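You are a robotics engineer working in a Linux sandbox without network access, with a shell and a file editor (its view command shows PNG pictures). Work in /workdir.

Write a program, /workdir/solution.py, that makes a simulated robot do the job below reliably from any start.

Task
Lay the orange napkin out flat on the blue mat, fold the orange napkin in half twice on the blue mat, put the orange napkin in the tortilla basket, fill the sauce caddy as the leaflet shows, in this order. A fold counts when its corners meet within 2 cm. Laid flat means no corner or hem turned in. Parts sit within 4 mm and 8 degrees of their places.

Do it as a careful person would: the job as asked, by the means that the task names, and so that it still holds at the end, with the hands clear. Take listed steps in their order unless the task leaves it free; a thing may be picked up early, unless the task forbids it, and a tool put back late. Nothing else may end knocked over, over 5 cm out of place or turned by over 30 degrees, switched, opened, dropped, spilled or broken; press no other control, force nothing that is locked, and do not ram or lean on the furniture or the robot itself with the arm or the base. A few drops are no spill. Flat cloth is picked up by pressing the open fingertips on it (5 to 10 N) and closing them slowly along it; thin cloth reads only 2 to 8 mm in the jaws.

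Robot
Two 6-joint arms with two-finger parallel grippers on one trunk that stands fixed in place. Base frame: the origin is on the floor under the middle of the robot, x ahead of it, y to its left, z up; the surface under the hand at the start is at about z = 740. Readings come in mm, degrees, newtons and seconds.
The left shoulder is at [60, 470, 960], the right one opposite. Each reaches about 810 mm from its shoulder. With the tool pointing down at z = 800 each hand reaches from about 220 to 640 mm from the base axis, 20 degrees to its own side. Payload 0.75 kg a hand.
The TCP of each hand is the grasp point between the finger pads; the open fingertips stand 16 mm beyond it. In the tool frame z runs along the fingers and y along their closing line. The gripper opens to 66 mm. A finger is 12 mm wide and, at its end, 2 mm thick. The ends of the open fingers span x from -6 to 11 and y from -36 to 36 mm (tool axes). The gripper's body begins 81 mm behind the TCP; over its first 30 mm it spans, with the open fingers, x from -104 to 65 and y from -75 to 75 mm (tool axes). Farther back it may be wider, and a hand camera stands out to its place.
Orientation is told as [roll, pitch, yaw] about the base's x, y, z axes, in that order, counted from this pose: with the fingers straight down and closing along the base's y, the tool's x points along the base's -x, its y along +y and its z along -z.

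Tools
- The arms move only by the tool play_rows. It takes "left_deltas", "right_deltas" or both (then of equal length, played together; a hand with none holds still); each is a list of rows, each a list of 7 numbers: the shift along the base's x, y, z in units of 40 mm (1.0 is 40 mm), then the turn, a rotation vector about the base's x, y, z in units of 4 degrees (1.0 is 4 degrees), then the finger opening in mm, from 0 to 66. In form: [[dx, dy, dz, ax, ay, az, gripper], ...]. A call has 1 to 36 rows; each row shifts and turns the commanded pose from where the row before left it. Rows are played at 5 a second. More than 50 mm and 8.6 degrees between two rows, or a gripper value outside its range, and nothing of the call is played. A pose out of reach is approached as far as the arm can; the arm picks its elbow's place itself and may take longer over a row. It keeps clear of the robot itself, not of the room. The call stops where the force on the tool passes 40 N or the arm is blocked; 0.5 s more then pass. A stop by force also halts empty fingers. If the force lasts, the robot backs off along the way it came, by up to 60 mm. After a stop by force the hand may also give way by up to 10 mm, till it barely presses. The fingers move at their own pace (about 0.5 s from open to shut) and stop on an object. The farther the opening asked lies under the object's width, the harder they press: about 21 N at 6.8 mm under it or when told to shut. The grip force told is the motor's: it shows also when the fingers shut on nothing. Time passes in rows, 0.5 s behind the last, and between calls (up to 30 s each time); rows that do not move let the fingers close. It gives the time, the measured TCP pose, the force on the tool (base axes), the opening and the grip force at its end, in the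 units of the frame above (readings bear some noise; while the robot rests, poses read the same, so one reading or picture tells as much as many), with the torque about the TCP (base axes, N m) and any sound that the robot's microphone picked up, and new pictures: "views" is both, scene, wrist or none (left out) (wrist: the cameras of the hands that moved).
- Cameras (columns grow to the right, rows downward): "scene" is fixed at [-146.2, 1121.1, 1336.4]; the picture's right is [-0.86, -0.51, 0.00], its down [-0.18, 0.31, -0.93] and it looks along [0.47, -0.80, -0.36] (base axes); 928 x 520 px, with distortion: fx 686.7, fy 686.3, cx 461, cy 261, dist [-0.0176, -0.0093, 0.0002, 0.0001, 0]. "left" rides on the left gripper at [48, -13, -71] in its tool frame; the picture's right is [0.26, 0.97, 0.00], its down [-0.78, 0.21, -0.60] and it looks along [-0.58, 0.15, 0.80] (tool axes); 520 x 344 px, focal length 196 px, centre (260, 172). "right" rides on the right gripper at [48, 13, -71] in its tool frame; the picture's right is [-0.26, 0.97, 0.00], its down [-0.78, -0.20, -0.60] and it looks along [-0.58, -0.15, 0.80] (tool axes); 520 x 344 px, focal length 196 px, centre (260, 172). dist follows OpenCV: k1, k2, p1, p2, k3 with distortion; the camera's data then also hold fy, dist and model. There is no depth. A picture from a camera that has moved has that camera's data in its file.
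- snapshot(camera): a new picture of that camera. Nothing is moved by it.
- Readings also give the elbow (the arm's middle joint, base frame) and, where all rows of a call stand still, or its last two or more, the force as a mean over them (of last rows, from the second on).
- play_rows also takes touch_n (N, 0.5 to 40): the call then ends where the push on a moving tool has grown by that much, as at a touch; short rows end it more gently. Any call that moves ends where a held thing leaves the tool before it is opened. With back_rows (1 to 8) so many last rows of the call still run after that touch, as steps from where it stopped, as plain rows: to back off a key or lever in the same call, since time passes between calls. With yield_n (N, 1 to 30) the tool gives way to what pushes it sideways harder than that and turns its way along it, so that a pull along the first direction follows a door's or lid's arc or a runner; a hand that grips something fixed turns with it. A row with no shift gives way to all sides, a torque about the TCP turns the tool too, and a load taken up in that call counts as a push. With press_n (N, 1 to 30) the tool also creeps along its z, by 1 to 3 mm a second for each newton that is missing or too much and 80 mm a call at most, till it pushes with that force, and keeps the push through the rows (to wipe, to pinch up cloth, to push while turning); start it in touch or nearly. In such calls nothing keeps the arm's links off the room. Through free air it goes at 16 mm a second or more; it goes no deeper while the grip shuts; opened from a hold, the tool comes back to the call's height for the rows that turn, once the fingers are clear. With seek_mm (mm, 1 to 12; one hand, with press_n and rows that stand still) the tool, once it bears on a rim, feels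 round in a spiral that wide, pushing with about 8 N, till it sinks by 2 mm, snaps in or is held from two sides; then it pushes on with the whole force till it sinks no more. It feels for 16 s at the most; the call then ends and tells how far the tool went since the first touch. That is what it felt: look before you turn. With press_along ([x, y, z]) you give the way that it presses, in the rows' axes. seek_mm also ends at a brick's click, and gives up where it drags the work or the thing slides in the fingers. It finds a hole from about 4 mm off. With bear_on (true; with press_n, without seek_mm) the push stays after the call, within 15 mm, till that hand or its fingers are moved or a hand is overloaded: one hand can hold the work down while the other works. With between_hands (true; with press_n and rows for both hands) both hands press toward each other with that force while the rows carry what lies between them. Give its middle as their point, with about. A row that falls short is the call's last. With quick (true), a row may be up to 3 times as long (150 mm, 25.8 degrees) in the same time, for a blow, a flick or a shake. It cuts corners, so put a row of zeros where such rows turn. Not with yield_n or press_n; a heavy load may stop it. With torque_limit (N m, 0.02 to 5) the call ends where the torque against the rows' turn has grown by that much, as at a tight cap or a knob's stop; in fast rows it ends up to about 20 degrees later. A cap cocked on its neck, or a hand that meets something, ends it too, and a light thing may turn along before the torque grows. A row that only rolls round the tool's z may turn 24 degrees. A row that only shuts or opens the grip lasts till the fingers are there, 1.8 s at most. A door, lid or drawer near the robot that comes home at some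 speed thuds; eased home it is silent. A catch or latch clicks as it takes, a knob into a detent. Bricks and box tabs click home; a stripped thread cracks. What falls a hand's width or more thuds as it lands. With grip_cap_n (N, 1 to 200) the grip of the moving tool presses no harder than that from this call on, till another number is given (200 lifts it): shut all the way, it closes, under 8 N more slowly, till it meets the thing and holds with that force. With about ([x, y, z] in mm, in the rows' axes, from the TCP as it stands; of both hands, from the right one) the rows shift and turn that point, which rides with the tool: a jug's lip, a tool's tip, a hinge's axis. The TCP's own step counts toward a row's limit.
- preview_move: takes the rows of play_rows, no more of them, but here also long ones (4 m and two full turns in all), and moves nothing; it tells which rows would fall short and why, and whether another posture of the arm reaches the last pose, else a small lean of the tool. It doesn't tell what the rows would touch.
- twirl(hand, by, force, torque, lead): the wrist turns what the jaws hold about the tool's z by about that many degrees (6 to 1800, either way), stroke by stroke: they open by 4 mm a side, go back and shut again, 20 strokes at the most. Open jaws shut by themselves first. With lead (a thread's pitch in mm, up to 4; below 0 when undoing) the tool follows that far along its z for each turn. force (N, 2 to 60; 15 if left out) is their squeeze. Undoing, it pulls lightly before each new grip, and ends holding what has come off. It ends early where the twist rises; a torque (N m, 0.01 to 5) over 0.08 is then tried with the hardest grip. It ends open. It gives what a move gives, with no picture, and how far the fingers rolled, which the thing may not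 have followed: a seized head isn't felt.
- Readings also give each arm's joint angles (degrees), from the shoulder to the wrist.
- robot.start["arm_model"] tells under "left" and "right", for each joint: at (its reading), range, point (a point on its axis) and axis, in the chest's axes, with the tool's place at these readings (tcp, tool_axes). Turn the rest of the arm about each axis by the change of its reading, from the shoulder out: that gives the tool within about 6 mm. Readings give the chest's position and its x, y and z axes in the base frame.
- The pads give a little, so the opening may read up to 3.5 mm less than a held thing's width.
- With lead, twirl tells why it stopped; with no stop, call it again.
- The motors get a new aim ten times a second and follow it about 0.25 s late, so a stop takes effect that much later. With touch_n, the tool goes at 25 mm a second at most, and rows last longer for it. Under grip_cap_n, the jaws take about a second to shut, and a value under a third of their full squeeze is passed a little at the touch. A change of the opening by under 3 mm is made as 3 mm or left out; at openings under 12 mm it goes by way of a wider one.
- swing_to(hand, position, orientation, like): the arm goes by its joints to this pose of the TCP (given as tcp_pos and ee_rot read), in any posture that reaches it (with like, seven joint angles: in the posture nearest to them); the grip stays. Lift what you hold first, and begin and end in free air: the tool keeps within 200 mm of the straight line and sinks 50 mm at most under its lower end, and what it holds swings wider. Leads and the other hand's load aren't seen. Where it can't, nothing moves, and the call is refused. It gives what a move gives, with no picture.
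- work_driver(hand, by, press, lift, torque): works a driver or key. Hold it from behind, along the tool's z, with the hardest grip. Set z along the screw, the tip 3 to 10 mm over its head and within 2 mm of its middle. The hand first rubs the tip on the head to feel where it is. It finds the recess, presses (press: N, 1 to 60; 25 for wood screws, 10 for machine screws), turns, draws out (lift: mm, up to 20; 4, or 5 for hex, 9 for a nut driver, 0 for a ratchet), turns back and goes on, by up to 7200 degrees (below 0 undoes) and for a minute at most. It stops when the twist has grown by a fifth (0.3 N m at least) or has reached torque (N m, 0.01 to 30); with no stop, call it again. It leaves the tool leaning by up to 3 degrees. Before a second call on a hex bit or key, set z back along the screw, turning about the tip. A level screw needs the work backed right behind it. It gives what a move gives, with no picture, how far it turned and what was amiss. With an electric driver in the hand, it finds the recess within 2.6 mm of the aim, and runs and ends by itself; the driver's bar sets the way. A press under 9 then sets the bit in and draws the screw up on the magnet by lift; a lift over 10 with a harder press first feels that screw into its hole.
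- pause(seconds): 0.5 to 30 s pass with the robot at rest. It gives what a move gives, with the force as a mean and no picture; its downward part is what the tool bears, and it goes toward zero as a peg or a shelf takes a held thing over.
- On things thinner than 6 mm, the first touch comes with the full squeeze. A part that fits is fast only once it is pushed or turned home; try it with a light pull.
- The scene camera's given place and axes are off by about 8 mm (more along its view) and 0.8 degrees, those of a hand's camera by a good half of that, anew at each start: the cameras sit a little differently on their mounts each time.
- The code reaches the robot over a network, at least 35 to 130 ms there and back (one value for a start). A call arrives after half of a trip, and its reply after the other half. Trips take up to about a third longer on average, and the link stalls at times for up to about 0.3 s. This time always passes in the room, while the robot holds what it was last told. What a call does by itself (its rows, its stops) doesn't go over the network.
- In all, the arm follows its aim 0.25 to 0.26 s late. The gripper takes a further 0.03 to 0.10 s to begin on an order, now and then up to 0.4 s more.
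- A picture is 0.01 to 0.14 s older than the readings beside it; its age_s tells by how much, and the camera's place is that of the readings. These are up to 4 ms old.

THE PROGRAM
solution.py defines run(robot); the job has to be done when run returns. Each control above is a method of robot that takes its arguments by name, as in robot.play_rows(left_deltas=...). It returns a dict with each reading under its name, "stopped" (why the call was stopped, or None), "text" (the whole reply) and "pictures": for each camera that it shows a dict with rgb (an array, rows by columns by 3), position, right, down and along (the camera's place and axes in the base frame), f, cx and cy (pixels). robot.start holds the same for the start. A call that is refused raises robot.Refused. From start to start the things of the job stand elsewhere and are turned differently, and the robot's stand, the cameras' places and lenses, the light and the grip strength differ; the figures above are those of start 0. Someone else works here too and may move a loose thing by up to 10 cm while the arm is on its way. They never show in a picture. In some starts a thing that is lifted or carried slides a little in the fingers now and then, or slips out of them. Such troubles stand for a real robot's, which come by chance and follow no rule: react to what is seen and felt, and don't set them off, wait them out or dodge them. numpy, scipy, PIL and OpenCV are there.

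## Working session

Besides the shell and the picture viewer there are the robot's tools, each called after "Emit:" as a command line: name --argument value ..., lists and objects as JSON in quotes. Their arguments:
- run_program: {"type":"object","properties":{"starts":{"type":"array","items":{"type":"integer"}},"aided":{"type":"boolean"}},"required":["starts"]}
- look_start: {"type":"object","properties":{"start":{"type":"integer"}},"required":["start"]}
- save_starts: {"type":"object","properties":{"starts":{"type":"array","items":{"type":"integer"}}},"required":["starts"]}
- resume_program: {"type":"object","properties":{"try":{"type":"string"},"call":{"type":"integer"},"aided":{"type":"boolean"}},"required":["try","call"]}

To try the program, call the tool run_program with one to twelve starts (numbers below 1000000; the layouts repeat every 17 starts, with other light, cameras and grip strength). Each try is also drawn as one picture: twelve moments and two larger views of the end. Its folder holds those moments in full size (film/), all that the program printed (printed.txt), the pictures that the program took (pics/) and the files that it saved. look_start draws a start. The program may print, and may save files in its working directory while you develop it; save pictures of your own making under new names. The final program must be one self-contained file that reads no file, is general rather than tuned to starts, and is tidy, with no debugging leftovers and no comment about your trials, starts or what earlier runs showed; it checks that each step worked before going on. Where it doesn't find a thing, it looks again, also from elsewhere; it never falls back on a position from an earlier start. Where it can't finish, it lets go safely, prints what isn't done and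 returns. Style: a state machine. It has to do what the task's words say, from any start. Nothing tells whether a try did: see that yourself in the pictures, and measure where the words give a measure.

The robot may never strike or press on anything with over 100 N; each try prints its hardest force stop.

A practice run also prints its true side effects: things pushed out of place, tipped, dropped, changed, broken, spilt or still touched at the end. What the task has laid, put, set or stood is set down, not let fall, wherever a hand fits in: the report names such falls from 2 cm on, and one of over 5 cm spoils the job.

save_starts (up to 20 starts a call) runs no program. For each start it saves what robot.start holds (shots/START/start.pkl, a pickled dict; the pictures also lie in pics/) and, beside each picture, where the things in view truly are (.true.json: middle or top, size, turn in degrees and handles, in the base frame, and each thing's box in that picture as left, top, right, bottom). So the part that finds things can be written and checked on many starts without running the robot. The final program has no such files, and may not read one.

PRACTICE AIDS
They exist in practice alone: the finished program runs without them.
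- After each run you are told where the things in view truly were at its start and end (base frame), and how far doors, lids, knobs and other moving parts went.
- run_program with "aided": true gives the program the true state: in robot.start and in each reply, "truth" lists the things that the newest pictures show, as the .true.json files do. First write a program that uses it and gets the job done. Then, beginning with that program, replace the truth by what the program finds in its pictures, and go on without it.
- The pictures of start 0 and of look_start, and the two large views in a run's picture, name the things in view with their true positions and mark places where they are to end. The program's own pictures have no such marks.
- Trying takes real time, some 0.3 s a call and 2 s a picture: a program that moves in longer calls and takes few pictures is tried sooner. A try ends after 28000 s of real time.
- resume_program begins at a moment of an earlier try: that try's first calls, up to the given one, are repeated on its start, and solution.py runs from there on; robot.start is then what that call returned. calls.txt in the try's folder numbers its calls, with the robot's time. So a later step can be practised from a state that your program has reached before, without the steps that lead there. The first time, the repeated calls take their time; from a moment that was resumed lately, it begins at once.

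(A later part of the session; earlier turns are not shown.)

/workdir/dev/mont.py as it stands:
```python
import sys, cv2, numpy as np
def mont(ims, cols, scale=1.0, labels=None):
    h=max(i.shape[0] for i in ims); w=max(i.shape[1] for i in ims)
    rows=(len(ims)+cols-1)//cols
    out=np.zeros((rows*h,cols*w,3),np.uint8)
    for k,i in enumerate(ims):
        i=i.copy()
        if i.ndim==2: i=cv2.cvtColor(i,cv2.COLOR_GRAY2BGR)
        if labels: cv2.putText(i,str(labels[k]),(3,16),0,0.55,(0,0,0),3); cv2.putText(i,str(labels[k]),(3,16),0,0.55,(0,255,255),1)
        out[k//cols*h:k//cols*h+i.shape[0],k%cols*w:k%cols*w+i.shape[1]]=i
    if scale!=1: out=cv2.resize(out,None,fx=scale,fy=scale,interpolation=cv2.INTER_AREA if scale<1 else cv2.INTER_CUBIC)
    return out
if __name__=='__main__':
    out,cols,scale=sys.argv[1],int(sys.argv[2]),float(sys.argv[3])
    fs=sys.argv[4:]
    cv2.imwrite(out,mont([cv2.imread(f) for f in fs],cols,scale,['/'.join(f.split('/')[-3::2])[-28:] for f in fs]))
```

```bash
cd /workdir; cat src/e_sheet.py src/c_rig.py src/d_room.py
```

```text
# ---------------------------------------------------------------- the napkin as it lies

SIZE = 300.0              # of the napkin
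CELL = 2.0                # size of a cell of the top view
PITCH = 40.0              # of the pale stripes
MARGINS = (23.5, 34.0)    # from a hem to the middle of the first pale stripe


class Sheet:
    """The napkin seen from above: its outline, and which parts of that are true hems."""

    def __init__(self, views, centre, half=280.0, z=MAT_Z + 1.5):
        steps = np.arange(-half, half + 1, CELL)
        self.origin = np.asarray(centre[:2]) - half
        grid = np.stack(np.meshgrid(steps + centre[0], steps + centre[1], [z]), -1)[:, :, 0]
        warmth, pale, glow, straw, weight = [], [], [], [], []
        for view in views:
            pixels = view.project(grid)
            image = balanced(view)
            red, green, blue = (sample(image[..., c], pixels) + 3 for c in range(3))
            sharpness = norm(view.project(grid + [1, 0, 0]) - pixels) * norm(
                view.project(grid + [0, 1, 0]) - pixels)
            weight.append(view.sees(pixels) * (red + green + blue > 110) * sharpness ** 2)
            warmth.append(np.minimum((red - blue) / (red + blue) + 0.12,
                                     (red - green) / (red + green) + 0.035))
            pale.append(np.minimum(green / red, 1))
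            glow.append(red)
            straw.append((green - blue > 0.49 * (red - blue)) & (green > 1.15 * blue) & (red > green)
                         & (sample(view.rgb[..., 0], pixels) < 248) & (weight[-1] > 0))
        weight = np.array(weight)
        self.known = weight.sum(0) > 0
        self.pale, glow = (weight * [pale, glow]).sum(1) / (weight.sum(0) + 1e-12)
        warmth = np.where(weight > 0, warmth, 1).min(0)
        straw = cv2.medianBlur(np.any(straw, 0).astype(np.uint8), 3)
        basket = cv2.dilate(cv2.erode(straw, np.ones((7, 7))), np.ones((19, 19))) & straw
        self.mask = self.largest_piece(self.known & (warmth > 0) & (basket == 0), glow)
        self.area = self.mask.sum() * CELL ** 2
        if self.area > 0:
            self.middle = self.place(np.argwhere(self.mask)[:, ::-1].mean(0))
            self.trace()

    def place(self, cells):
        return self.origin + CELL * np.asarray(cells)

    def read(self, image, points):
        return sample(image.astype(np.float32), (points - self.origin) / CELL)

    def largest_piece(self, cloth, glow):
        """The piece with the most orange in it, with its holes filled."""
        orange = cloth & (self.pale > 0.3) & (self.pale < 0.68)
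        # Pale stripes lie near the orange and are about as bright.
        cloth = orange | (cloth & maximum_filter(orange, 15) & (glow > 0.58 * maximum_filter(glow * orange, 15)))
        cloth = cv2.morphologyEx(cloth.astype(np.uint8), cv2.MORPH_OPEN, np.ones((3, 3)))
        count, labels = cv2.connectedComponents(cloth)
        orange = np.bincount(labels[orange], minlength=count)
        orange[0] = 0
        mask = np.zeros_like(cloth)
        if orange.max() * CELL ** 2 > 2500:
            piece = (labels == orange.argmax()).astype(np.uint8)
            cv2.drawContours(mask, cv2.findContours(piece, cv2.RETR_EXTERNAL, 1)[0], -1, 1, -1)
        return mask

    def trace(self):
        """The outline at even steps, anticlockwise; its bends, hems and tips."""
        fine = cv2.resize(cv2.GaussianBlur(self.mask * 255, (0, 0), 0.8), None, fx=2, fy=2)
        contour = max(cv2.findContours((fine > 127).astype(np.uint8), cv2.RETR_EXTERNAL, 1)[0], key=len)
        points = self.place((contour[::-1, 0] - 0.5) / 2)
        points = gaussian_filter1d(points, 1.5, axis=0, mode="wrap")
        way = np.r_[0, np.cumsum(norm(np.diff(points, axis=0)))]
        even = np.arange(0, way[-1], CELL)
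        self.outline = np.column_stack([np.interp(even, way, part) for part in points.T])
        ahead = np.roll(self.outline, -12, 0) - self.outline
        behind = self.outline - np.roll(self.outline, 12, 0)
        self.bend = wrap(bearing(ahead.T) - bearing(behind.T))
        self.hem = self.find_hems()
        peaks = (self.bend == maximum_filter1d(self.bend, 21, mode="wrap")) & (self.bend > 28)
        self.tips = np.flatnonzero(peaks)

    def find_hems(self):
        """A hem has a stripe running beside it at the right distance; a crease mostly has not."""
        tangent = np.roll(self.outline, -7, 0) - np.roll(self.outline, 7, 0)
        tangent /= norm(tangent)[:, None] + 1e-9
        inward = across(tangent.T).T
        depths = np.arange(7, 52, 2.0)
        points = (self.outline[:, None, None] + depths[:, None, None] * inward[:, None, None]
                  + np.linspace(-14, 14, 8)[:, None] * tangent[:, None, None])
        profile = np.percentile(self.read(self.pale, points), 30, axis=2)
        inside = self.read(self.mask, points).mean((1, 2)) > 0.8
        dark, light = np.percentile(self.pale[self.mask > 0], [20, 92])
        stripe = np.max([profile[:, np.abs(off) <= 2].max(1) - np.maximum(
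            profile[:, (off <= -10) & (off > -26)].mean(1), profile[:, off >= 10].mean(1))
            for off in depths - np.array(MARGINS)[:, None]], 0)
        hem = inside & (stripe > 0.45 * (light - dark))
        return median_filter(hem.astype(np.uint8), 11, mode="wrap") > 0

    def hem_between(self, first, second):
        """The length of true hem on a nearly straight stretch of outline between two tips."""
        count, length = len(self.outline), 0.0
        for a, b in ((first, second), (second, first)):
            stretch = np.arange(a, a + (b - a) % count) % count
            if len(stretch) * CELL < 1.15 * norm(self.outline[a] - self.outline[b]):
                length = max(length, self.hem[stretch].sum() * CELL)
        return length

    def cornerness(self, tip):
        """How much a tip of the outline looks like one of the napkin's own corners."""
        low, high = sorted(self.hem[(tip + way * np.arange(8, 26)) % len(self.hem)].mean()
                           for way in (-1, 1))
        square = abs(self.bend[tip] - 88) < 30
        return (0.6 * low + 0.4 * high) * square + 0.3 * min(self.bend[tip] / 90, 1.2)

    def inside(self, tip, depth):
        """The point that lies so far inside a tip of the outline, and the way in."""
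        point = self.outline[tip]
        cells = self.place(np.argwhere(self.mask)[:, ::-1])
        inward = unit(cells[norm(cells - point) < 45].mean(0) - point)
        return point + depth * inward, inward

    def corners(self):
        """Where the straight sides meet: near left, near right, far right, far left."""
        axes = turn2(wrap(cv2.minAreaRect(np.float32(self.outline))[2], 90))
        corners = []
        for signs in np.array([[-1, 1], [-1, -1], [1, -1], [1, 1]]):
            points = self.outline @ axes * signs
            corner = points[points.sum(1).argmax()].copy()
            for axis in (0, 1, 0, 1):
                back = corner[1 - axis] - points[:, 1 - axis]
                side = points[(back > 14) & (back < 60) & (points[:, axis] > corner[axis] - 45), axis]
                corner[axis] = np.median(side) if len(side) else corner[axis]
            corners.append(axes @ (corner * signs))
        return np.array(corners)

    def axes(self):
        """The ways along its sides: away from the robot, and to the right."""
        away = unit([-1, -1, 1, 1] @ self.corners + across([-1, 1, 1, -1] @ self.corners))
        return np.array([away, -across(away)])

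    def sides(self):
        """Lengths of the near, right, far and left side."""
        return norm(np.roll(self.corners, -1, 0) - self.corners)

    def blunt(self):
        """How far the outline stays away from each corner."""
        return norm(self.outline - self.corners[:, None]).min(1)

    def along_sides(self):
        """For each side, the numbers of eighteen points of the outline that are spread along it."""
        ends = np.linspace(self.corners, np.roll(self.corners, -1, 0), 22, axis=1)[:, 2:-2]
        return norm(self.outline - ends[..., None, :]).argmin(-1)

    def hemmed(self):
        """For each half of each side, the share that is true hem."""
        return self.hem[self.along_sides()].reshape(8, -1).mean(1)

    def share(self, point, first, second, reach=14.0):
        """The share of cloth in the small square that these two directions span from a point."""
        steps = np.linspace(0, reach, 6)
        return self.read(self.mask, point + steps[:, None, None] * first + steps[:, None] * second).mean()

    def top_corner(self, guess, first, second, margins):
        """The top layer's corner near a guess, told by the stripes that run beside its two hems."""
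        pale = np.where(cv2.erode(self.mask, np.ones((3, 3))) > 0, self.pale, np.median(self.pale[self.mask > 0]))
        offsets, slopes = np.arange(-PITCH / 2, PITCH / 2, 0.5), np.arange(-0.2, 0.21, 0.02)
        run, lines = np.arange(14, 95, 4.0), []
        for normal, tangent, margin in zip((first, second), (second, first), margins):
            depth = margin + offsets[:, None, None] + slopes[:, None] * (run - 50)
            score = sum(weight * self.read(pale, guess + (depth + stripe)[..., None] * normal
                                           + run[:, None] * tangent).mean(-1)
                        for stripe, weight in ((0, 1), (PITCH, 0.6)))
            score = gaussian_filter(score, (3, 1), mode=("wrap", "nearest"))
            row, column = np.unravel_index(score.argmax(), score.shape)
            lines.append((offsets[row], slopes[column]))
        (offset_a, slope_a), (offset_b, slope_b) = lines
        depths = np.linalg.solve([[1, -slope_a], [-slope_b, 1]], [offset_a - 50 * slope_a, offset_b - 50 * slope_b])
        return guess + depths @ [first, second]

    def margins(self):
        """Of a spread napkin: how far the first stripes lie from the near, far, left and right hem."""
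        (away, rightward), edges = self.axes, self.outline[self.along_sides()]
        inward = np.array([away, -rightward, -away, rightward])[:, None]
        narrow, wide = (self.read(self.pale, edges + margin * inward).mean(1) for margin in MARGINS)
        near, right, far, left = narrow - wide
        return dict(zip(("near", "far", "left", "right"),
                        MARGINS[::1 if near > far else -1] + MARGINS[::1 if left > right else -1]))

    def is_flat(self):
        return (self.area > 0.88 * SIZE ** 2 and np.abs(self.sides() - SIZE + 8).max() < 20
                and self.blunt().max() < 14 and self.hemmed().min() > 0.5)


def balanced(view):
    """The picture with the camera's colour cast taken out, judged by the green table."""
    image = view.rgb.astype(np.float32)
    table = is_table(smooth(view.rgb)) & (view.free > 0) & (image.max(2) < 250)
    if table.sum() < 2000:
        return image
    colour = np.median(image[table], 0)
    return image * TABLE_COLOUR * colour[1] / colour


TABLE_COLOUR = np.array([0.82, 1.0, 0.77], np.float32)


# ---------------------------------------------------------------- both arms

def pose(tip=None, axes=None, grip=None, pace=45.0):
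    """A waypoint of the fingertips; what is left out stays. `pace` is in mm a row."""
    return tip, axes, grip, pace


def apart(first, second):
    """The least distance between two sets of balls."""
    return (norm(first[0][:, None] - second[0]) - first[1][:, None] - second[1]).min()


def in_step(ways):
    """The hands' ways as lists of equal length."""
    ways = {side: way if isinstance(way, list) else [way] for side, way in ways.items()}
    count = max(map(len, ways.values()))
    return {side: way + [pose()] * (count - len(way)) for side, way in ways.items()}


class Leg:
    """A straight move between two readings; the wrist rolls the way that its range allows."""

    def __init__(self, arm, here, there, grip, pace):
        self.start, self.shift, self.grip = here[0], there[1] - here[1], grip
        self.roll = np.array([0, 0, arm.roll_sign * (there[2][5] - here[2][5])])
        self.swing = turn_of(there[0] @ turn(-self.roll) @ here[0].T)
        turning = max(norm(turn_of(self.axes(u + 0.01) @ self.axes(u).T)) for u in (0, 0.5, 1))
        self.rows = max(norm(self.shift) / pace, 100 * turning / 8.4, 1)

    def axes(self, share):
        return turn(self.swing * share) @ self.start @ turn(self.roll * share)

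    def played(self, shares):
        return [[*self.shift * (b - a) / 40, *turn_of(self.axes(b) @ self.axes(a).T) / 4, self.grip]
                for a, b in zip(shares, shares[1:])]


class Rig:
    """Moves the arms to true poses and takes pictures."""

    def __init__(self, robot):
        self.robot = robot
        self.arms = {side: Arm(side, robot.start) for side in HANDS}
        self.reply = robot.start
        self.stopped = None
        self.patience = 3

    def tip(self, side):
        return self.arms[side].pose()[1]

    def axes(self, side):
        return self.arms[side].pose()[0]

    def play(self, rows, **options):
        """Play rows in as many calls as they need; gives the number of a row that fell short."""
        total, press = len(next(iter(rows.values()))), options.get("press_n")
        for first in range(0, total, 36):
            parts = {side: np.array(r[first:first + 36], float) for side, r in rows.items()}
            led = {side + "_deltas": self.arms[side].leading(part, press).tolist()
                   for side, part in parts.items()}
            self.reply = self.robot.play_rows(**led, **options)
            self.stopped = self.reply["stopped"]
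            for side, arm in self.arms.items():
                if side in parts:
                    arm.follow(self.reply, parts[side], press)
                else:
                    arm.note(self.reply)
            short = re.search(r"out of reach.*?row (\d+)", self.reply["text"])
            if self.stopped or short:
                return first + int(short.group(1)) if short and not self.stopped else None
        return None

    def move(self, ways, rest=0, **options):
        """Go through each hand's waypoints, the hands keeping step; true unless stopped."""
        ways = in_step(ways)
        count = len(next(iter(ways.values())))
        legs = {side: self.legs(self.arms[side], way) for side, way in ways.items()}
        rows, ends = {side: [] for side in ways}, []
        for number in range(count):
            steps = int(np.ceil(max(legs[side][number].rows for side in ways)))
            shares = np.linspace(0, 1, steps + 1)
            if number == count - 1 and max(norm(legs[s][number].shift) for s in ways) > 13 * steps:
                shares = np.insert(shares, -1, 1 - 0.32 / steps)
            for side in ways:
                rows[side] += legs[side][number].played(shares)
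            ends.append(len(rows[side]))
        for side in ways:
            rows[side] += [[0] * 6 + [rows[side][-1][6]]] * rest
        short = self.play(rows, **options)
        # A row that falls short ends its call: go on from there, but not for ever.
        if short and short < ends[-1] and self.patience > 0:
            self.patience -= 1
            done = np.searchsorted(ends, short, side="right")
            self.move({side: way[done:] for side, way in ways.items()}, rest, **options)
            self.patience += 1
        return not self.stopped

    @staticmethod
    def legs(arm, way):
        (axes, tip), grip = arm.pose(), arm.grip
        here, legs = (arm.read_axes, arm.read_tcp, arm.joints), []
        for new_tip, new_axes, new_grip, pace in way:
            grip = grip if new_grip is None else new_grip
            there = here
            if new_tip is not None or new_axes is not None:
                tip = tip if new_tip is None else np.asarray(new_tip, float)
                axes = axes if new_axes is None else new_axes
                there = arm.reading_for(arm.leaned(tip, axes), tip, here[2])
            legs.append(Leg(arm, here, there, grip, pace))
            here = there
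        return legs

    def settle(self, goals, within=2.0, tries=2):
        """Take up what the soft joints left of a move; goals are (tip, axes) for each hand."""
        for _ in range(tries):
            off = {s: pose(*goal, pace=6) for s, goal in goals.items()
                   if norm(goal[0] - self.tip(s)) > within}
            if not off:
                break
            self.move(off)

    def picture(self, side):
        """A new picture of a hand's camera, with the readings."""
        return self.arms[side].raw(self.robot.snapshot(camera=side)["pictures"][side])

    def view(self, side):
        return self.arms[side].view(self.picture(side))

    def closest(self, *turns):
        """How close the arms come to each other over these moves."""
        poses, least = {side: arm.pose() for side, arm in self.arms.items()}, np.inf
        for ways in map(in_step, turns):
            for stops in zip(*ways.values()):
                goals = dict(poses)
                for side, (tip, axes, _, _) in zip(ways, stops):
                    tip = poses[side][1] if tip is None else np.asarray(tip)
                    goals[side] = self.arms[side].leaned(tip, poses[side][0] if axes is None else axes), tip
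                for share in np.linspace(0.2, 1, 5):
                    least = min(least, apart(*(self.arms[side].balls(
                        turn(share * turn_of(goals[side][0] @ axes.T)) @ axes,
                        tip + share * (goals[side][1] - tip)) for side, (axes, tip) in poses.items())))
                poses = goals
        return least

    def travel(self, ways, **options):
        """Move through free air: both hands at once, or in turn if they would come too close."""
        plans = [[ways]]
        if len(ways) == 2:
            plans += [[{side: ways[side]} for side in order] for order in (HANDS, HANDS[::-1])]
        turns = max(plans, key=lambda plan: min(self.closest(*plan) + 8 * (len(plan) == 1), 40))
        return all([self.move(ways, **options) for ways in turns])

    def look(self, ways):
        """Move, come to rest and give the views of the hands that moved."""
        self.travel(ways, rest=2)
        return [self.view(side) for side in ways]


# Left-hand poses (x, y, z, heading, tilt) for the calibration; the right hand mirrors them.
SURVEY = {
    "left": [(330, 150, 960, -45, -10), (400, 140, 890, -92, 0), (400, 110, 880, -52, 28),
             (290, 150, 830, -48, 10), (300, 110, 1030, -5, -15), (520, 200, 960, -100, 5)],
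    "right": [(330, -200, 960, 45, -10), (400, -200, 900, 92, 0), (400, -170, 900, 52, 28),
              (300, -170, 900, 40, 5), (300, -150, 1030, 5, -15), (540, -420, 980, 110, 15)]}


def survey(rig, lift=0.0):
    """Photograph the mat from several postures and calibrate the arms; gives the mat's place."""
    raws = {side: [] for side in HANDS}
    for stops in zip(*(SURVEY[side] for side in HANDS)):
        rig.move({side: pose([x, y, z + lift], tool(heading, tilt), OPEN)
                  for side, (x, y, z, heading, tilt) in zip(HANDS, stops)}, rest=2)
        for side in HANDS:
            raws[side].append(rig.picture(side))
    for arm in rig.arms.values():
        arm.errors = np.zeros(15)
    mat, miss = calibrate(rig.arms, raws)
    return mat if miss < 1.0 else None


# ---------------------------------------------------------------- keeping clear

LEAFLET_WIDTH, LEAFLET_TOP, LEAFLET_SLOPE = 440.0, 1010.0, 0.33
TRUNK = np.array([85.0, 960.0])    # its front and its top


class Room:
    """What stands round the mat, and hand poses that keep clear of it."""

    def __init__(self, arms, mat):
        self.arms, self.mat = arms, mat
        self.leaflet = mat[:2] + [MAT_HALF[0] + 5, -LEAFLET_WIDTH / 2], along(90)
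        self.leaflet_seen = False
        self.posts = {}    # for each thing, rows of x, y, radius and top that cover it

    def to_leaflet(self, points, height):
        """About how far these points are from the leaflet; below 0 behind it."""
        end, direction = self.leaflet
        beside, before = np.moveaxis((points - end) @ np.c_[direction, across(direction)], -1, 0)
        return functools.reduce(np.maximum, [0.95 * (before + LEAFLET_SLOPE * (height - TABLE_Z)),
                                             height - LEAFLET_TOP, -beside - 20, beside - LEAFLET_WIDTH])

    def posts_but(self, name):
        return np.vstack([rows for other, rows in self.posts.items() if other != name] + [np.zeros((1, 4))])

    def gap(self, balls, but=None):
        """The least distance from these balls to the things on the table, the leaflet and the trunk."""
        (centres, radii), posts = balls, self.posts_but(but)
        beside = np.maximum(norm(centres[:, None, :2] - posts[:, :2]) - posts[:, 2], 0)
        above = np.maximum(centres[:, 2:] - posts[:, 3], 0)
        trunk = (centres[:, [0, 2]] - TRUNK).max(1)
        return (np.min([self.to_leaflet(centres[:, :2], centres[:, 2]), np.hypot(beside, above).min(1), trunk], 0)
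                - radii).min()

    def blank_out(self, views, names):
        """Mark the leaflet and the named things as not seen in these views."""
        (end, direction), circle = self.leaflet, along(np.arange(0, 360, 30)).T
        lean = at(-LEAFLET_SLOPE * across(direction), 1) * (LEAFLET_TOP - TABLE_Z)
        solids = [[at(end + (first + width) * direction + 8 * across(direction), TABLE_Z) + rise * lean
                   for width in (0, 40) for rise in (0, 1)] for first in np.arange(-35, LEAFLET_WIDTH, 40)]
        solids += [[at(post[:2] + (post[2] + 5) * way, z) for way in circle for z in (TABLE_Z, post[3] + 5)]
                   for name in names for post in np.array(self.posts.get(name, []))]
        for view, solid in itertools.product(views, solids):
            if ((solid - view.position) @ view.axes[:, 2]).min() > 30:
                cv2.fillConvexPoly(view.free, cv2.convexHull(np.int32(view.project(solid))), 0)

    def highest(self, start, end, but=None):
        """The top of the tallest thing near the line between two places."""
        posts = self.posts_but(but)
        near = norm(np.linspace(start, end, 30)[:, None] - posts[:, :2]).min(0) < posts[:, 2] + 70
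        return posts[near, 3].max(initial=TABLE_Z)

    def grip_cost(self, side, point, heading, tilt, opening, name):
        """How awkward it is to have the fingers so on both sides of that point of a thing."""
        arm, axes = self.arms[side], tool(heading, tilt)
        tip, twist = point + 12 * axes[:, 2], wrap(heading - arm.outward(point))
        if max(arm.overreach(axes, tip), arm.overreach(axes, tip + 45 * UP)) > -4 or abs(twist) > 153:
            return np.inf
        balls = arm.balls(axes, tip, opening)
        gap, (wrist, *_, elbow) = self.gap(balls, but=name), balls[0][-8:]
        bend = np.degrees(np.arccos(unit(wrist - elbow) @ axes[:, 2]))
        cost = (max(20 - gap, 0) / 5) ** 2 + (twist / 80) ** 2
        cost += (max(210 - norm((wrist - arm.shoulder)[:2]), 0) / 15) ** 2
        return cost + (max(35 - bend, 0) / 10) ** 2 + (max(bend - 105, 0) / 5) ** 2 if gap > -3 else np.inf

    def astride(self, side, point, tilt, opening, name):
        """The best (cost, heading) for tilted fingers on both sides of an upright thing."""
        return min((self.grip_cost(side, point, heading, tilt, opening, name), heading)
                   for heading in self.arms[side].outward(point) + np.arange(-152, 153, 8.0))

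    def stances(self, side, tip, heading, opening, strict=25.0, cant=np.eye(3)):
        """Poses with level fingertips at that point, best first: (cost, heading, axes, balls)."""
        arm, found = self.arms[side], []
        outward = arm.outward(tip)
        turns = np.arange(-100, 101, 10.0)
        for own in heading + 180 * np.round((outward - heading) / 180) + turns:
            for tilt in np.arange(-24, 43, 6.0) if abs(own - outward) <= 100 else ():
                axes = cant @ tool(own, tilt)
                if arm.overreach(axes, tip) <= 0:
                    balls = arm.balls(axes, tip, opening)
                    gap = self.gap(balls)
                    if gap > 8:
                        cost = (wrap(own - heading, 180) / strict) ** 2 + (tilt / 30) ** 2
                        cost += ((own - outward) / 150) ** 2 + (max(25 - gap, 0) / 12) ** 2
                        found.append((cost, own, axes, balls))
        return sorted(found, key=lambda stance: stance[0])

    def together(self, choices):
        """The cheapest stances of one or two hands that leave room between them, or None."""
        if len(choices) == 1:
            return next(({side: found[0]} for side, found in choices.items() if found), None)
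        pairs = sorted(itertools.product(choices["left"][:60], choices["right"][:60]),
                       key=lambda pair: pair[0][0] + pair[1][0])
        return next((dict(zip(HANDS, pair)) for pair in pairs[:1500]
                     if apart(pair[0][3], pair[1][3]) > 25), None)

    def carrying(self, tips, headings):
        """Tool axes for shut hands at these points, near the given headings and well clear."""
        best = -np.inf, None
        for share, lean in itertools.product((1, 0.6, 0.3, 0), (0, 12, 24, 36, -12)):
            axes, balls = {}, []
            for side, tip in tips.items():
                arm = self.arms[side]
                outward = arm.outward(tip)
                heading = outward + share * np.clip(wrap(headings[side] - outward), -115, 115)
                axes[side] = arm.leaned(tip, tool(heading), lean)
                balls.append(arm.balls(axes[side], tip, 30))
            gap = min([self.gap(b) for b in balls] + [apart(*balls) - 15] * (len(balls) - 1)
                      if len(balls) > 1 else [self.gap(balls[0])])
            if gap > 12:
                return axes
            best = max(best, (gap, axes), key=lambda entry: entry[0])
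        return best[1]
```

```bash
cd /workdir; cat src/i_caddy.py
```

```text
# ---------------------------------------------------------------- filling the caddy

CLEARANCE = 32.0                       # of a carried thing over what it passes
WINDOW = (225, -625), (740, -150)      # the part of the table where the caddy and its things may stand
# Right-hand poses (x, y, z, heading, tilt) that show the right part of the table.
OVERVIEW = [(520, -400, 1040, 0, 10), (440, -440, 1060, 0, -12), (290, -440, 1060, 0, -15),
            (430, -560, 1050, 90, -15), (380, -300, 1050, 0, -12)]


def posts_of(colour, place, foot):
    if colour == "metal":
        return [[*place, 18, foot + 68]]
    return [[*place, 18, foot + 82], [*place, 11, foot + 122]]


class Hold:
    """A bottle or shaker in the fingers; it is upright when they lean by `tilt`."""

    def __init__(self, name, arm, heading, tilt, frame, foot, view):
        self.name, self.arm, self.heading, self.tilt = name, arm, heading, tilt
        self.profile, self.origin = profile_of(CRUETS[name]), (foot[:2], heading)
        axes, tip = arm.pose()
        self.offset = axes.T @ (foot - tip) * [1, 0, 1]    # of the foot from the fingertips, tool frame
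        self.frame = axes.T @ frame
        self.skin = skin(self.profile, bearing(frame.T @ (view.position - foot))) @ self.frame.T + self.offset
        self.markings = markings(view, tip + self.skin @ axes.T)

    def foot(self):
        axes, tip = self.arm.pose()
        return tip + axes @ self.offset

    def goal(self, foot, heading):
        """The fingertips' place and axes at which the thing stands upright on that point."""
        axes = tool(heading, self.tilt)
        return foot - axes @ self.offset, axes

    def mind_slide(self, view):
        """Tell by its markings whether the thing has slid down in the fingers, and allow for that."""
        axes, tip = self.arm.pose()
        slides = np.arange(0, 36.0)[:, None] * -self.frame[:, 2]
        scores = np.array([self.markings @ markings(view, tip + (self.skin + slide) @ axes.T) for slide in slides])
        note('slide', d=int(scores.argmax()), best=float(scores.max() * 100), zero=float(scores[0] * 100))  # dev
        slid = scores.max() > scores[:3].max() + 0.1
        if slid:
            self.offset, self.skin = self.offset + slides[scores.argmax()], self.skin + slides[scores.argmax()]
        return slid

    def sight_foot(self, view):
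        """Correct where the foot is taken to be, by its outline in this picture."""
        axes, foot = self.arm.pose()[0], self.foot()

        def frames(places):
            return np.array([axes @ self.frame] * len(places)), np.c_[places, np.full(len(places), foot[2])]

        place = fit_outline([view], self.profile, frames, foot[:2], [3, 3], below=25 if self.tilt > 0 else 200)[0]
        note('foot', d=axes.T @ at(place - foot[:2], 0))  # dev
        self.offset = self.offset + 0.6 * axes.T @ at(place - foot[:2], 0)


class Filler:
    """The right hand sets the bottles and shakers into the caddy, one by one."""

    def __init__(self, hands):
        self.hands, self.rig, self.room = hands, hands.rig, hands.room
        self.arm = self.rig.arms["right"]
        self.caddy = None
        self.waiting = list(CRUETS)
        self.places = {}     # on the table; the shakers' names are only guessed until `told_apart`
        self.told_apart = False
        self.held = None     # a Hold

    def empty_holes(self):
        return list(range(len(CRUETS) - len(self.waiting), len(CRUETS)))

    def next_hole(self):
        return placed(self.caddy, HOLES[self.empty_holes()[0]])

    def overview(self, shift):
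        return [self.rig.look({"right": [self.hands.raised("right", 905),
                                         pose(np.add(tip, shift), tool(heading, tilt), OPEN)]})[0]
                for *tip, heading, tilt in OVERVIEW]

    def vacant(self, places):
        """Which of these places are in reach, and clear of the leaflet and of the things found so far."""
        clear = [norm(places - other) > 30 for other in self.places.values()]
        return np.all(clear + [norm(places - self.arm.shoulder[:2]) < 650,
                               self.room.to_leaflet(places, TABLE_Z) > 45], 0)

    def take_stock(self, shift):
        """Look over the right part of the table; true if the caddy and all waiting things are found."""
        views = self.overview(shift)
        leaflet = None if self.room.leaflet_seen else find_leaflet(views, self.room.mat)
        if leaflet:
            self.room.leaflet, self.room.leaflet_seen = leaflet, True
        found = self.locate_caddy(views)
        if found and stands_in(views, CRUETS[self.waiting[0]], self.next_hole()):
            self.waiting.pop(0)
        self.places, self.told_apart = {}, False
        self.post_all()
        self.room.blank_out(views, ["caddy", *CRUETS])
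        for colour in dict.fromkeys(CRUETS[name] for name in self.waiting):
            names = [name for name in self.waiting if CRUETS[name] == colour]
            least = 0.21 if colour == "metal" else 0.16
            self.places.update(zip(names, find_standing(views, colour, len(names), *WINDOW, self.vacant, least)))
        self.post_all()
        note('stock', caddy=self.caddy, places={k[:3]: v.round().tolist() for k, v in self.places.items()}, leaflet=self.room.leaflet[0], merits=str(MERITS[-4:]))  # dev
        return found and len(self.places) == len(self.waiting)

    def locate_caddy(self, views):
        """Find the caddy by its holes or, once these are mostly filled, by the bottles in it."""
        empty, guesses = self.empty_holes(), [] if self.caddy is None else [self.caddy]
        if len(empty) > 3:
            guesses.append(find_caddy(views, empty))
        else:
            red, yellow = (find_standing(views, colour, 1, *WINDOW) for colour in ("red", "yellow"))
            if red and yellow:
                angle = bearing(yellow[0] - red[0])
                guesses.append(np.r_[red[0] - turn2(angle) @ HOLES[0], angle])
        fits = [fit_caddy(views, guess, empty) for guess in guesses if guess is not None]
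        caddy, points = max(fits, key=lambda fit: fit[1], default=(None, 0))
        if points > 25 * len(empty):
            self.caddy = caddy
        return points > 25 * len(empty)

    def post_all(self):
        """Tell the room where everything stands."""
        for number, (name, colour) in enumerate(CRUETS.items()):
            self.room.posts.pop(name, None)
            if name in self.places:
                self.room.posts[name] = posts_of(colour, self.places[name], TABLE_Z)
            elif name not in self.waiting:
                self.room.posts[name] = posts_of(colour, placed(self.caddy, HOLES[number]), SEAT_Z)
        if self.caddy is not None:
            self.room.posts["caddy"] = ([[x, y, 6, z + 5] for x, y, z in placed(self.caddy, BOARD)]
                                        + [[x, y, 42, PLATE_Z] for x, y in placed(self.caddy, HOLES)])

    def tell_shakers_apart(self):
        """Look at each waiting shaker from the side and name it; false if one is not there."""
        names, looks = list(self.places), []
        for name in names:
            place = self.places[name]
            heading = min(self.arm.outward(place) + np.arange(-120, 121, 15), key=lambda way: self.room.grip_cost(
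                "right", at(place - 80 * along(way), 906), way, 24, OPEN, None))
            view, = self.rig.look({"right": [self.hands.raised("right", 900),
                                             pose(at(place - 75 * along(heading), 895), tool(heading, 24), OPEN)]})
            found = find_standing([view], "metal", 1, place - 26, place + 26)
            if not found:
                return False
            looks.append((found[0], shaker_looks(view, found[0])[-len(names):]))
            note('shaker', at=found[0], looks=np.round(shaker_looks(view, found[0]) * 100))  # dev
        order = max(itertools.permutations(looks), key=lambda way: np.trace([look for _, look in way]))
        self.places, self.told_apart = dict(zip(names, (place for place, _ in order))), True
        self.post_all()
        return True

    def plan(self, name):
        """The fingers' tilt, and the hand's headings at the thing and at its hole."""
        options = []
        for tilt in (8, 14, 20, 26, 32, 0, -8, -16):
            cost, taking = self.room.astride("right", at(self.places[name], TABLE_Z + GRIP_HEIGHT), tilt, 58, name)
            more, giving = self.room.astride("right", at(self.next_hole(), SEAT_Z + GRIP_HEIGHT), tilt, 44, name)
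            options.append((cost + more + (tilt / 20) ** 2 + 3 * (tilt < 8), tilt, taking, giving))
        note('plan', k=name, best=np.array(min(options)))  # dev
        if np.isinf(min(options)[0]):
            raise Trouble(f"the hand has no room to set the {name}")
        return min(options)[1:]

    def pick(self, name, tilt, heading):
        """Look at the thing from close by and grip it; true if it is held."""
        rig, axes, colour, place = self.rig, tool(heading, tilt), CRUETS[name], self.places[name]
        profile, offset = profile_of(colour), GRIP_HEIGHT * UP + 12 * axes[:, 2]
        over = at(place + offset[:2], TABLE_Z + profile[-1, 1] + 28)
        view, = rig.look({"right": [self.hands.raised("right", 905), pose(at(over, 905), axes, 58), pose(over)]})
        found = find_standing([view], colour, 1, place - 30, place + 30)
        note('pre', k=name, d=found[0] - place if found else None)  # dev
        if not found or norm(found[0] - place) > 20:
            return False
        tip = at(found[0], TABLE_Z) + offset
        rig.move({"right": [pose(at(tip, over[2] - 6), axes, pace=12), pose(tip + 8 * UP, pace=20)]})
        if rig.move({"right": [pose(tip, axes, pace=5), pose(), pose(grip=0), pose()]}) and self.gripping():
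            view = rig.view("right")
            place = fit_outline([view], profile, standing, rig.tip("right")[:2] - offset[:2], [6, 6])[0]
            self.held = Hold(name, self.arm, heading, tilt, np.eye(3), at(place, TABLE_Z), view)
            note('gripped', w=self.arm.width, offset=self.held.offset)  # dev
            return True
        self.let_go(58)
        return False

    def gripping(self):
        return 30 < self.arm.width < 40

    def bring(self, path, heading, rest=0):
        """Take the held thing's foot through (point, pace) waypoints; true if it is still held."""
        way = [pose(*self.held.goal(foot, heading), pace=pace) for foot, pace in path]
        return self.rig.move({"right": way}, rest) and self.gripping()

    def carry_over(self, place, heading, least=PLATE_Z):
        """Lift the held thing over all that is in the way and take it to that place."""
        start = self.held.foot()
        height = max(self.room.highest(start[:2], place, self.held.name), least) + CLEARANCE
        lift = [(start + 14 * UP, 10), (at(start, height), 30)] if start[2] < height - 14 else [(at(start, height), 20)]
        way = [pose(*self.held.goal(foot, self.held.heading), pace=pace) for foot, pace in lift]
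        way += [pose(*self.held.goal(at(spot, height), heading), pace=35) for spot in (0.3 * start[:2] + 0.7 * place, place)]
        self.held.heading = heading
        return self.rig.move({"right": way}, rest=2) and self.gripping()

    def let_go(self, opening):
        tip = self.rig.tip("right")
        self.rig.move({"right": [pose(grip=opening), pose(), pose(tip + 12 * UP, pace=6),
                                 pose(at(tip, max(tip[2] + 12, 905)), pace=25)]}, rest=1)
        self.held = None

    def sight_hole(self, view):
        """Correct the caddy's place by this picture; false if its holes are not seen there."""
        empty = self.empty_holes()
        caddy, points = fit_caddy([view], self.caddy, empty)
        note('sight', d=caddy - self.caddy, n=points)  # dev
        if points >= 8 * min(len(empty), 3):
            self.caddy = caddy
        return points >= 8 * min(len(empty), 3)

    def find_hole(self, heading):
        """Carry the held thing over its hole; if that hides the hole, look at it from the side."""
        for aside in (0, 75, -75):
            if aside:
                sideways = across(along(heading))
                aside *= np.sign(sideways @ (self.arm.shoulder[:2] - self.next_hole()))
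                spot = self.next_hole() + aside * sideways - 2 * (self.held.tilt - 8) * along(heading)
            else:
                spot = self.next_hole()
            if self.room.to_leaflet(spot, TABLE_Z) < 50 and aside:
                continue
            if not self.carry_over(spot, heading, PLATE_Z + 40):
                return False
            view = self.rig.view("right")
            self.held.mind_slide(view)
            if self.sight_hole(view):
                return not aside or self.carry_over(self.next_hole(), heading)
        return False

    def sink(self, depth):
        """Lower the held thing in small steps until it bears on something or is that low."""
        lags, foot = [], self.held.foot
        while foot()[2] > depth and sum(lags[-2:]) < 3.2 and len(lags) < 20:
            before = foot()[2]
            self.rig.play({"right": [[0, 0, -0.05, 0, 0, 0, 0]] * 2})
            lags.append(4 - (before - foot()[2]))
        note('sunk', z=float(foot()[2]), lags=np.array(lags))  # dev
        return max(sum(lags[-2:]), 0)

    def insert(self, heading):
        """Feel the held thing into its hole, trying the likeliest spots first; true if it went in."""
        rig, held, steps = self.rig, self.held, np.arange(-6, 6.1, 0.5)
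        aims = np.array(list(itertools.product(steps, steps)))
        chances = np.exp(-norm(aims) ** 2 / 8)
        for attempt in range(10):
            if attempt % 4 == 0:
                if not self.bring([(at(self.next_hole(), PLATE_Z + 14), 20)], heading, rest=2):
                    return False
                view = rig.view("right")
                held.mind_slide(view)
                held.sight_foot(view)
                self.sight_hole(view)
            above = at(self.next_hole() + aims[chances.argmax()], PLATE_Z + 5)
            if not self.bring([(above, 4)], heading):
                return False
            rig.settle({"right": held.goal(above, heading)}, within=1.3)
            tried = held.foot()[:2] - self.next_hole()
            note('peck', tried=tried)  # dev
            strain = self.sink(SEAT_Z - 10)
            if held.foot()[2] < SEAT_Z + 9:
                return self.gripping()
            chances *= 1 - 0.95 * np.exp(-norm(aims - tried) ** 2 / 4)
            rig.play({"right": [[0, 0, (strain + 9) / 120, 0, 0, 0, 0]] * 3})
        return False

    def set_down(self, place, heading):
        """Stand the held thing on the table."""
        if self.gripping() and self.carry_over(place, heading, TABLE_Z + 30):
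            self.held.mind_slide(self.rig.view("right"))
            self.bring([(at(place, TABLE_Z + 14), 20)], heading)
        if self.gripping():
            self.sink(TABLE_Z - 12)
        self.let_go(58)

    def put_back(self):
        if self.held:
            self.set_down(*self.held.origin)

    def set_next(self):
        """Set the next thing into its hole; false if that failed and the table needs a new look."""
        name = self.waiting[0]
        if CRUETS[name] == "metal" and not (self.told_apart or self.tell_shakers_apart()):
            return False
        tilt, taking, giving = self.plan(name)
        if not self.pick(name, tilt, taking):
            return False
        del self.places[name]
        if dev_drop(self):  # dev
            return False  # dev
        if not (self.find_hole(giving) and self.insert(giving)):
            self.put_back()
            return False
        self.let_go(44)
        seated = stands_in([self.rig.view("right")], CRUETS[name], self.next_hole())
        note('seated', k=name, ok=seated)  # dev
        if seated:
            self.waiting.remove(name)
            self.post_all()
        return seated

    def all_stand(self, shifts):
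        """A last look at the caddy: true if every thing stands in its hole."""
        heading, unseen = self.arm.outward(self.caddy), list(zip(CRUETS.values(), placed(self.caddy, HOLES)))
        for shift in shifts:
            tip = at(self.caddy[:2] - 60 * along(heading), 1010) + shift
            views = self.rig.look({"right": [self.hands.raised("right", 905), pose(tip, tool(heading, -5), OPEN)]})
            unseen = [(colour, hole) for colour, hole in unseen if not stands_in(views, colour, hole)]
            note('allstand', unseen=len(unseen))  # dev
            if not unseen:
                break
        return not unseen

    # ------------------------------------------------------------ things that have fallen over

    def stand_up(self, shift):
        """Look for a waiting thing that lies on its side and stand it up; true if one was found."""
        views = self.overview(shift)
        self.post_all()
        self.room.blank_out(views, ["caddy", *CRUETS])
        for name in [name for name in self.waiting if name not in self.places]:
            place = find_lying(views, CRUETS[name], self.room.mat, *WINDOW, self.vacant)
            if place is not None:
                if self.pick_lying(name, place):
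                    spot, heading = self.free_spot(place[:2])
                    self.held.heading, self.held.origin = heading, (spot, heading)
                    self.bring([(at(spot, 900), 25)], heading)
                    self.put_back()
                return True
        return False

    def pick_lying(self, name, place):
        """Grip the thing from over its top end, so that a quarter turn stands it up; lifts it."""
        rig, waist = self.rig, at(place, TABLE_Z + RADIUS + 4)
        cost, turned, tilt = min(
            (self.room.grip_cost("right", waist, place[2] + turned, tilt, OPEN, name) + more, turned, tilt)
            for turned, tilt, more in ((0, -30, 0), (0, -22, 1), (0, -37, 1), (180, 37, 5), (180, 44, 6)))
        note('fallen', k=name, place=place, cost=cost, turned=turned, tilt=tilt)  # dev
        if np.isinf(cost):
            raise Trouble(f"the {name} lies where the hand cannot take it")
        axes = tool(place[2] + turned, tilt)
        over = waist - 75 * axes[:, 2]
        view, = rig.look({"right": [self.hands.raised("right", 905), pose(at(over, 905), axes, OPEN), pose(over, pace=25)]})
        place = fit_outline([view], profile_of(CRUETS[name]), lying, place, [9, 9, 12])[0]
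        axes, ((upright,), (foot,)) = tool(place[2] + turned, tilt), lying(place[None])
        tip = at(place, waist[2]) + 14 * axes[:, 2]
        rig.move({"right": [pose(at(tip, over[2] - 15), axes, pace=15), pose(tip + 10 * UP, pace=15)]})
        if rig.move({"right": [pose(tip, axes, pace=5), pose(), pose(grip=0), pose()]}) and self.gripping():
            self.held = Hold(name, self.arm, place[2] + turned, tilt - 90 * np.sign(tilt), upright, foot, rig.view("right"))
            if rig.move({"right": [pose(tip + 20 * UP, pace=10), pose(at(tip, 940), pace=30)]}) and self.gripping():
                return True
        self.let_go(OPEN)
        return False

    def free_spot(self, near):
        """A place with room round it, and the heading, at which to stand the held thing up."""
        places = plane((330, -580), (560, -290), 0)[::15, ::15, :2].reshape(-1, 2)
        posts = self.room.posts_but(self.held.name)
        room = (norm(places[:, None] - posts[:, :2]) - posts[:, 2]).min(1)
        options = []
        for place in places[np.argsort(norm(places - near) / 20 - np.minimum(room, 75))[:20]]:
            cost, heading = self.room.astride("right", at(place, TABLE_Z + WAIST), self.held.tilt, 58, self.held.name)
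            options.append((cost + len(options) / 8, *place, heading))
        note('spot', best=np.array(min(options)))  # dev
        return np.array(min(options)[1:3]), min(options)[3]
```

```bash
cd /workdir; cat dev/ev.py dev/tops.py dev/lib.py; python3 dev/ev.py 027 48 34 | cut -c1-260
```

```text
"compact event list of runs: ev.py PREFIX starts"
import sys,re
for s in sys.argv[2:]:
    out=[]
    for l in open(f'/workdir/runs/{sys.argv[1]}_start{s}/dev.txt'):
        if not l.startswith('=='): continue
        w=l.split(); k=dict(x.split('=',1) for x in w[2:] if '=' in x); n=w[1]
        if n=='state': st=k['to']; call=k['n']; t=k['t']
        if n=='state' and st not in('spread','check_halved','check_folded','fill','calibrate','look_around','take_stock','stand_up'): out.append(f"\n  {st}#{call}")
        if n in('look','inbasket'):
            P=re.search(r'P\[(.*?)\]',l); P=P.group(1).split(',') if P else ['?']*6
            out.append(('\n  ' if st=='spread' and out and len(''.join(out).split('\n')[-1])>150 else '')+f"[{call}:{float(k['area']):.0f}"+({'check_halved':f' h{P[1]}','check_folded':f' q{P[5]}','check_basket':f' b{P[5]}'}.get(st,''))+']')
        if n=='pinch': out.append(k['s']+k['k']+('+' if eval(k['w'].replace('np.float64',''))[2]>0.4 else '-'))
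        if n=='two': out.append('hem%.0f'%float(k['hem']))
        if n=='taut': out.append('T%.0f'%float(k['span']))
        if n=='shake' and k['on']=='True': out.append('sh')
        if n in('slip','lost','untaken','blocked','one'): out.append(n.upper())
        if n=='mid2': out.append('behind%s,w%s'%(k['behind'],k['w']))
        if n=='nudged': out.append('N'+''.join(k.values()).replace('.0',''))
    print('---',s,' '.join(out))
"top views at look marks: tops.py PREFIX 48#97 48#108 ... [half=170] [res=1.1] [cols=4]"
exec(open('/workdir/dev/lib.py').read())
o=dict(half=170,res=1.15,cols=4); o.update({a.split('=')[0]:float(a.split('=')[1]) for a in sys.argv[2:] if '=' in a}); R={}; I=[]
for a in sys.argv[2:]:
    if '=' in a: continue
    s,ns=a.split('#'); r=R.setdefault(s,None) or Run(f'{sys.argv[1]}_start{s}'); R[s]=r
    for n in ns.split(','):
        n=min(m for m in r.at('look')+r.at('inbasket') if m>=int(n)); V=[r.view(*x) for x in r.raws if n-1<=x[0]<=n and x[1] in HANDS]; c=r.corners[n]
        sh=Sheet(V,c.mean(0),half=300); sh=Sheet(V,sh.middle if sh.area else c.mean(0),half=260); im=draw_sheet(sh,V,None,res=o['res'],half=o['half']); m=sh.origin+260
        for i,p in enumerate(c):
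            q=(int((m[1]+o['half']-p[1])/o['res']),int((m[0]+o['half']-p[0])/o['res'])); cv2.circle(im,q,3,[(0,0,255),(255,0,0),(0,255,255),(255,0,255)][i],-1); cv2.putText(im,'%d'%(p[2]-742),(q[0]+4,q[1]+(-5,12)[i%2]),0,0.33,(255,255,255),1)
        cv2.putText(im,f'{s}#{n}',(2,12),0,0.45,(255,255,255),1); I.append(im)
k=int(o['cols']); I+=[I[0]*0]*(-len(I)%k); cv2.imwrite('/workdir/tmp/a.png',np.vstack([np.hstack(I[i:i+k]) for i in range(0,len(I),k)]))
import glob, pickle, json, sys, os
for _f in sorted(glob.glob('/workdir/src/[a-y]_*.py')): exec(compile(open(_f).read(),_f,'exec'))
sys.path.insert(0,'/workdir/dev')
from mont import mont
np.set_printoptions(precision=1,suppress=True,linewidth=200)
def start_of(s): return pickle.load(open(f'/workdir/shots/{s}/start.pkl','rb'))
def truth(s):
    T={}
    for c in ['scene','left','right']:
        for t in json.load(open(f'/workdir/shots/{s%17}/pics/000_{c}.true.json'))['things']:
            T[t['name']+('T' if 'top' in t else '')]=t
    return T
def read_log(d):
    f=open(glob.glob(f'/workdir/runs/{d}')[0]+'/log.pkl','rb'); L=[]
    while True:
        try: L.append(pickle.load(f))
        except Exception: return L
def dec(p): return dict(p,rgb=np.ascontiguousarray(cv2.imdecode(np.frombuffer(p['rgb'],np.uint8),1)[...,::-1]))
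class Run:
    "replays a log: views[(call,cam)], marks"
    def __init__(s,d):
        s.dir=glob.glob(f'/workdir/runs/{d}')[0]; s.L=read_log(d); s.num=int(s.dir.split('start')[1].split('_')[0]); s.marks=[(n,k) for n,name,k,r in s.L if name=='mark']
        cal=[k for n,k in s.marks if '_arms' in k]
        st=s.L[0][3]
        if 'arm_model' not in st: st=start_of(s.num%17)
        s.arms={h:Arm(h,st) for h in HANDS}
        if cal:
            for h in HANDS: s.arms[h].errors=cal[-1]['_arms'][h]
            s.mat=cal[-1]['mat']
        s.raws={}; s.corners={}; s.replies={}; s.poses={}; c=None
        for n,name,k,r in s.L:
            if name=='mark': continue
            s.replies[n]=r
            if 'left_tcp_pos' in r:
                for a in s.arms.values(): a.note(r)
            s.poses[n]={h:a.pose() for h,a in s.arms.items()}
            for t in r.get('truth') or []:
                if 'napkin' in t['name']: c=np.array(t['own_corners'])
            s.corners[n]=c
            for cam,p in r['pictures'].items(): s.raws[n,cam]=s.arms[cam].raw(p) if cam in HANDS else p
    def view(s,n,cam):
        p=dec(s.raws[n,cam])
        return s.arms[cam].view(p) if cam in HANDS else View(p,np.c_[p['right'],p['down'],p['along']],p['position'])
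    def bgr(s,n,cam): return np.ascontiguousarray(dec(s.raws[n,cam])['rgb'][...,::-1])
    def at(s,name): return [n for n,k in s.marks if k['name']==name]
def topview(v,x0=200,x1=720,y0=-320,y1=280,res=1.5,z=744):
    X,Y=np.meshgrid(np.arange(x1,x0,-res),np.arange(y1,y0,-res),indexing='ij')
    px=v.project(np.stack([X,Y,np.full_like(X,z)],-1)).astype(np.float32)
    im=cv2.remap(np.ascontiguousarray(v.rgb[...,::-1]),px[...,0],px[...,1],cv2.INTER_LINEAR)
    return im,(lambda p:(int(round((y1-p[1])/res)),int(round((x1-p[0])/res))))
def draw_sheet(sh,views,corners=None,res=1.4,half=250,extra=None):
    c=sh.origin+ (sh.mask.shape[0]-1)*CELL/2
    acc=0;W=0
    X,Y=np.meshgrid(np.arange(c[0]+half,c[0]-half,-res),np.arange(c[1]+half,c[1]-half,-res),indexing='ij'); G=np.stack([X,Y,X*0+743.5],-1)
    for v in views:
        px=v.project(G); w=v.sees(px)*(norm(v.project(G+[1,0,0])-px)*norm(v.project(G+[0,1,0])-px))**4; px=px.astype(np.float32)
        acc=acc+w[...,None]*cv2.remap(np.ascontiguousarray(v.rgb[...,::-1]),px[...,0],px[...,1],cv2.INTER_LINEAR); W=W+w
    im=(acc/(W[...,None]+1e-15)).astype(np.uint8); f=lambda p:(int(round((c[1]+half-p[1])/res)),int(round((c[0]+half-p[0])/res)))
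    if sh.area:
        for p,h in zip(sh.outline,sh.hem): cv2.circle(im,f(p),1 if h else 0,(0,255,0) if h else (0,0,0),-1)
        for i in sh.tips: cv2.circle(im,f(sh.outline[i]),2,(255,255,0),-1)
    if corners is not None:
        for p in corners: cv2.circle(im,f(p),4,(0,0,255),1)
    for p in (extra if extra is not None else []): cv2.drawMarker(im,f(p),(255,0,255),cv2.MARKER_CROSS,12,2)
    return im
--- 48 [30:0] ONE lN+ [46:31] hem140 lN+ rN+ T218 [62:45] hem244 lE- rE+ lE- lE+ T246 sh [87:97] 
  fold_once#90 lE+ rE+ [97:48 h7] 
  fold_twice#100 lS+ behind1.0,w1.6 [108:48 h21] 
  fold_twice#111 lS+ behind1.0,w1.6 [119:48 h22] 
  fold_twice#122 lS+ behind1.0,w1.9 [130:48 h22] 
  fold_twice#133 lS+ behind1.0,w2.2 [144:48 h23] N[-4,6] [155:48 h11] 
  fold_twice#158 lS+ behind1.0,w1.6 [166:48 h21] 
  fold_twice#169 lS+ behind0.0,w2.2 [178:25 q74] N[-22,-1] [189:25 q79] N[-15,-0] [200:26 q85] N[-9,5] [211:27 q98] N[-12,6] [222:27 q113] [225:27] hem116 lN+ rN+ T256 
  [242:49] hem260 lS- rS+ lS- lS- UNTAKEN [267:49] hem232 lE- rE+ lE- lE- UNTAKEN [289:50] hem258 lE+ rE+ T271 [302:94] 
  fold_once#305 lS+ rS+ [312:47 h8] N[-5,-2][-7,1] [323:46 h6] 
  fold_twice#326 lS+ behind0.0,w2.4 [334:24 q21]
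--- 34 [30:0] ONE lN+ [48:22] hem94 lN+ rN- rN+ T142 [71:44] hem224 lS+ rS+ T242 [84:89] hem284 lS+ rS- rS- rS- UNTAKEN [103:86] hem278 lS+ rS+ T270 [119:96] 
  fold_once#122 lS- rS+ lS+ [132:47 h9] 
  fold_twice#135 lS+ behind0.5,w1.7 [146:46 h11] N[-0,10] [156:46 h10] 
  fold_twice#159 lS+ behind0.0,w2.0 [168:26 q28] N[-6,-11] [178:27 q22] 
  put_away#181 lS+ 
  check_basket#192 [192:27 b26] [194:0] ONE lN+ [210:17] hem0 lN+ rN+ T188 sh SLIP [229:14] hem0 lN+ rN+ T131 sh [246:20] hem0 lN+ rN+ T181 [263:17] hem0 lN+ rN+ T258 [276:27] hem54 lN+ rN+ T260 sh
```

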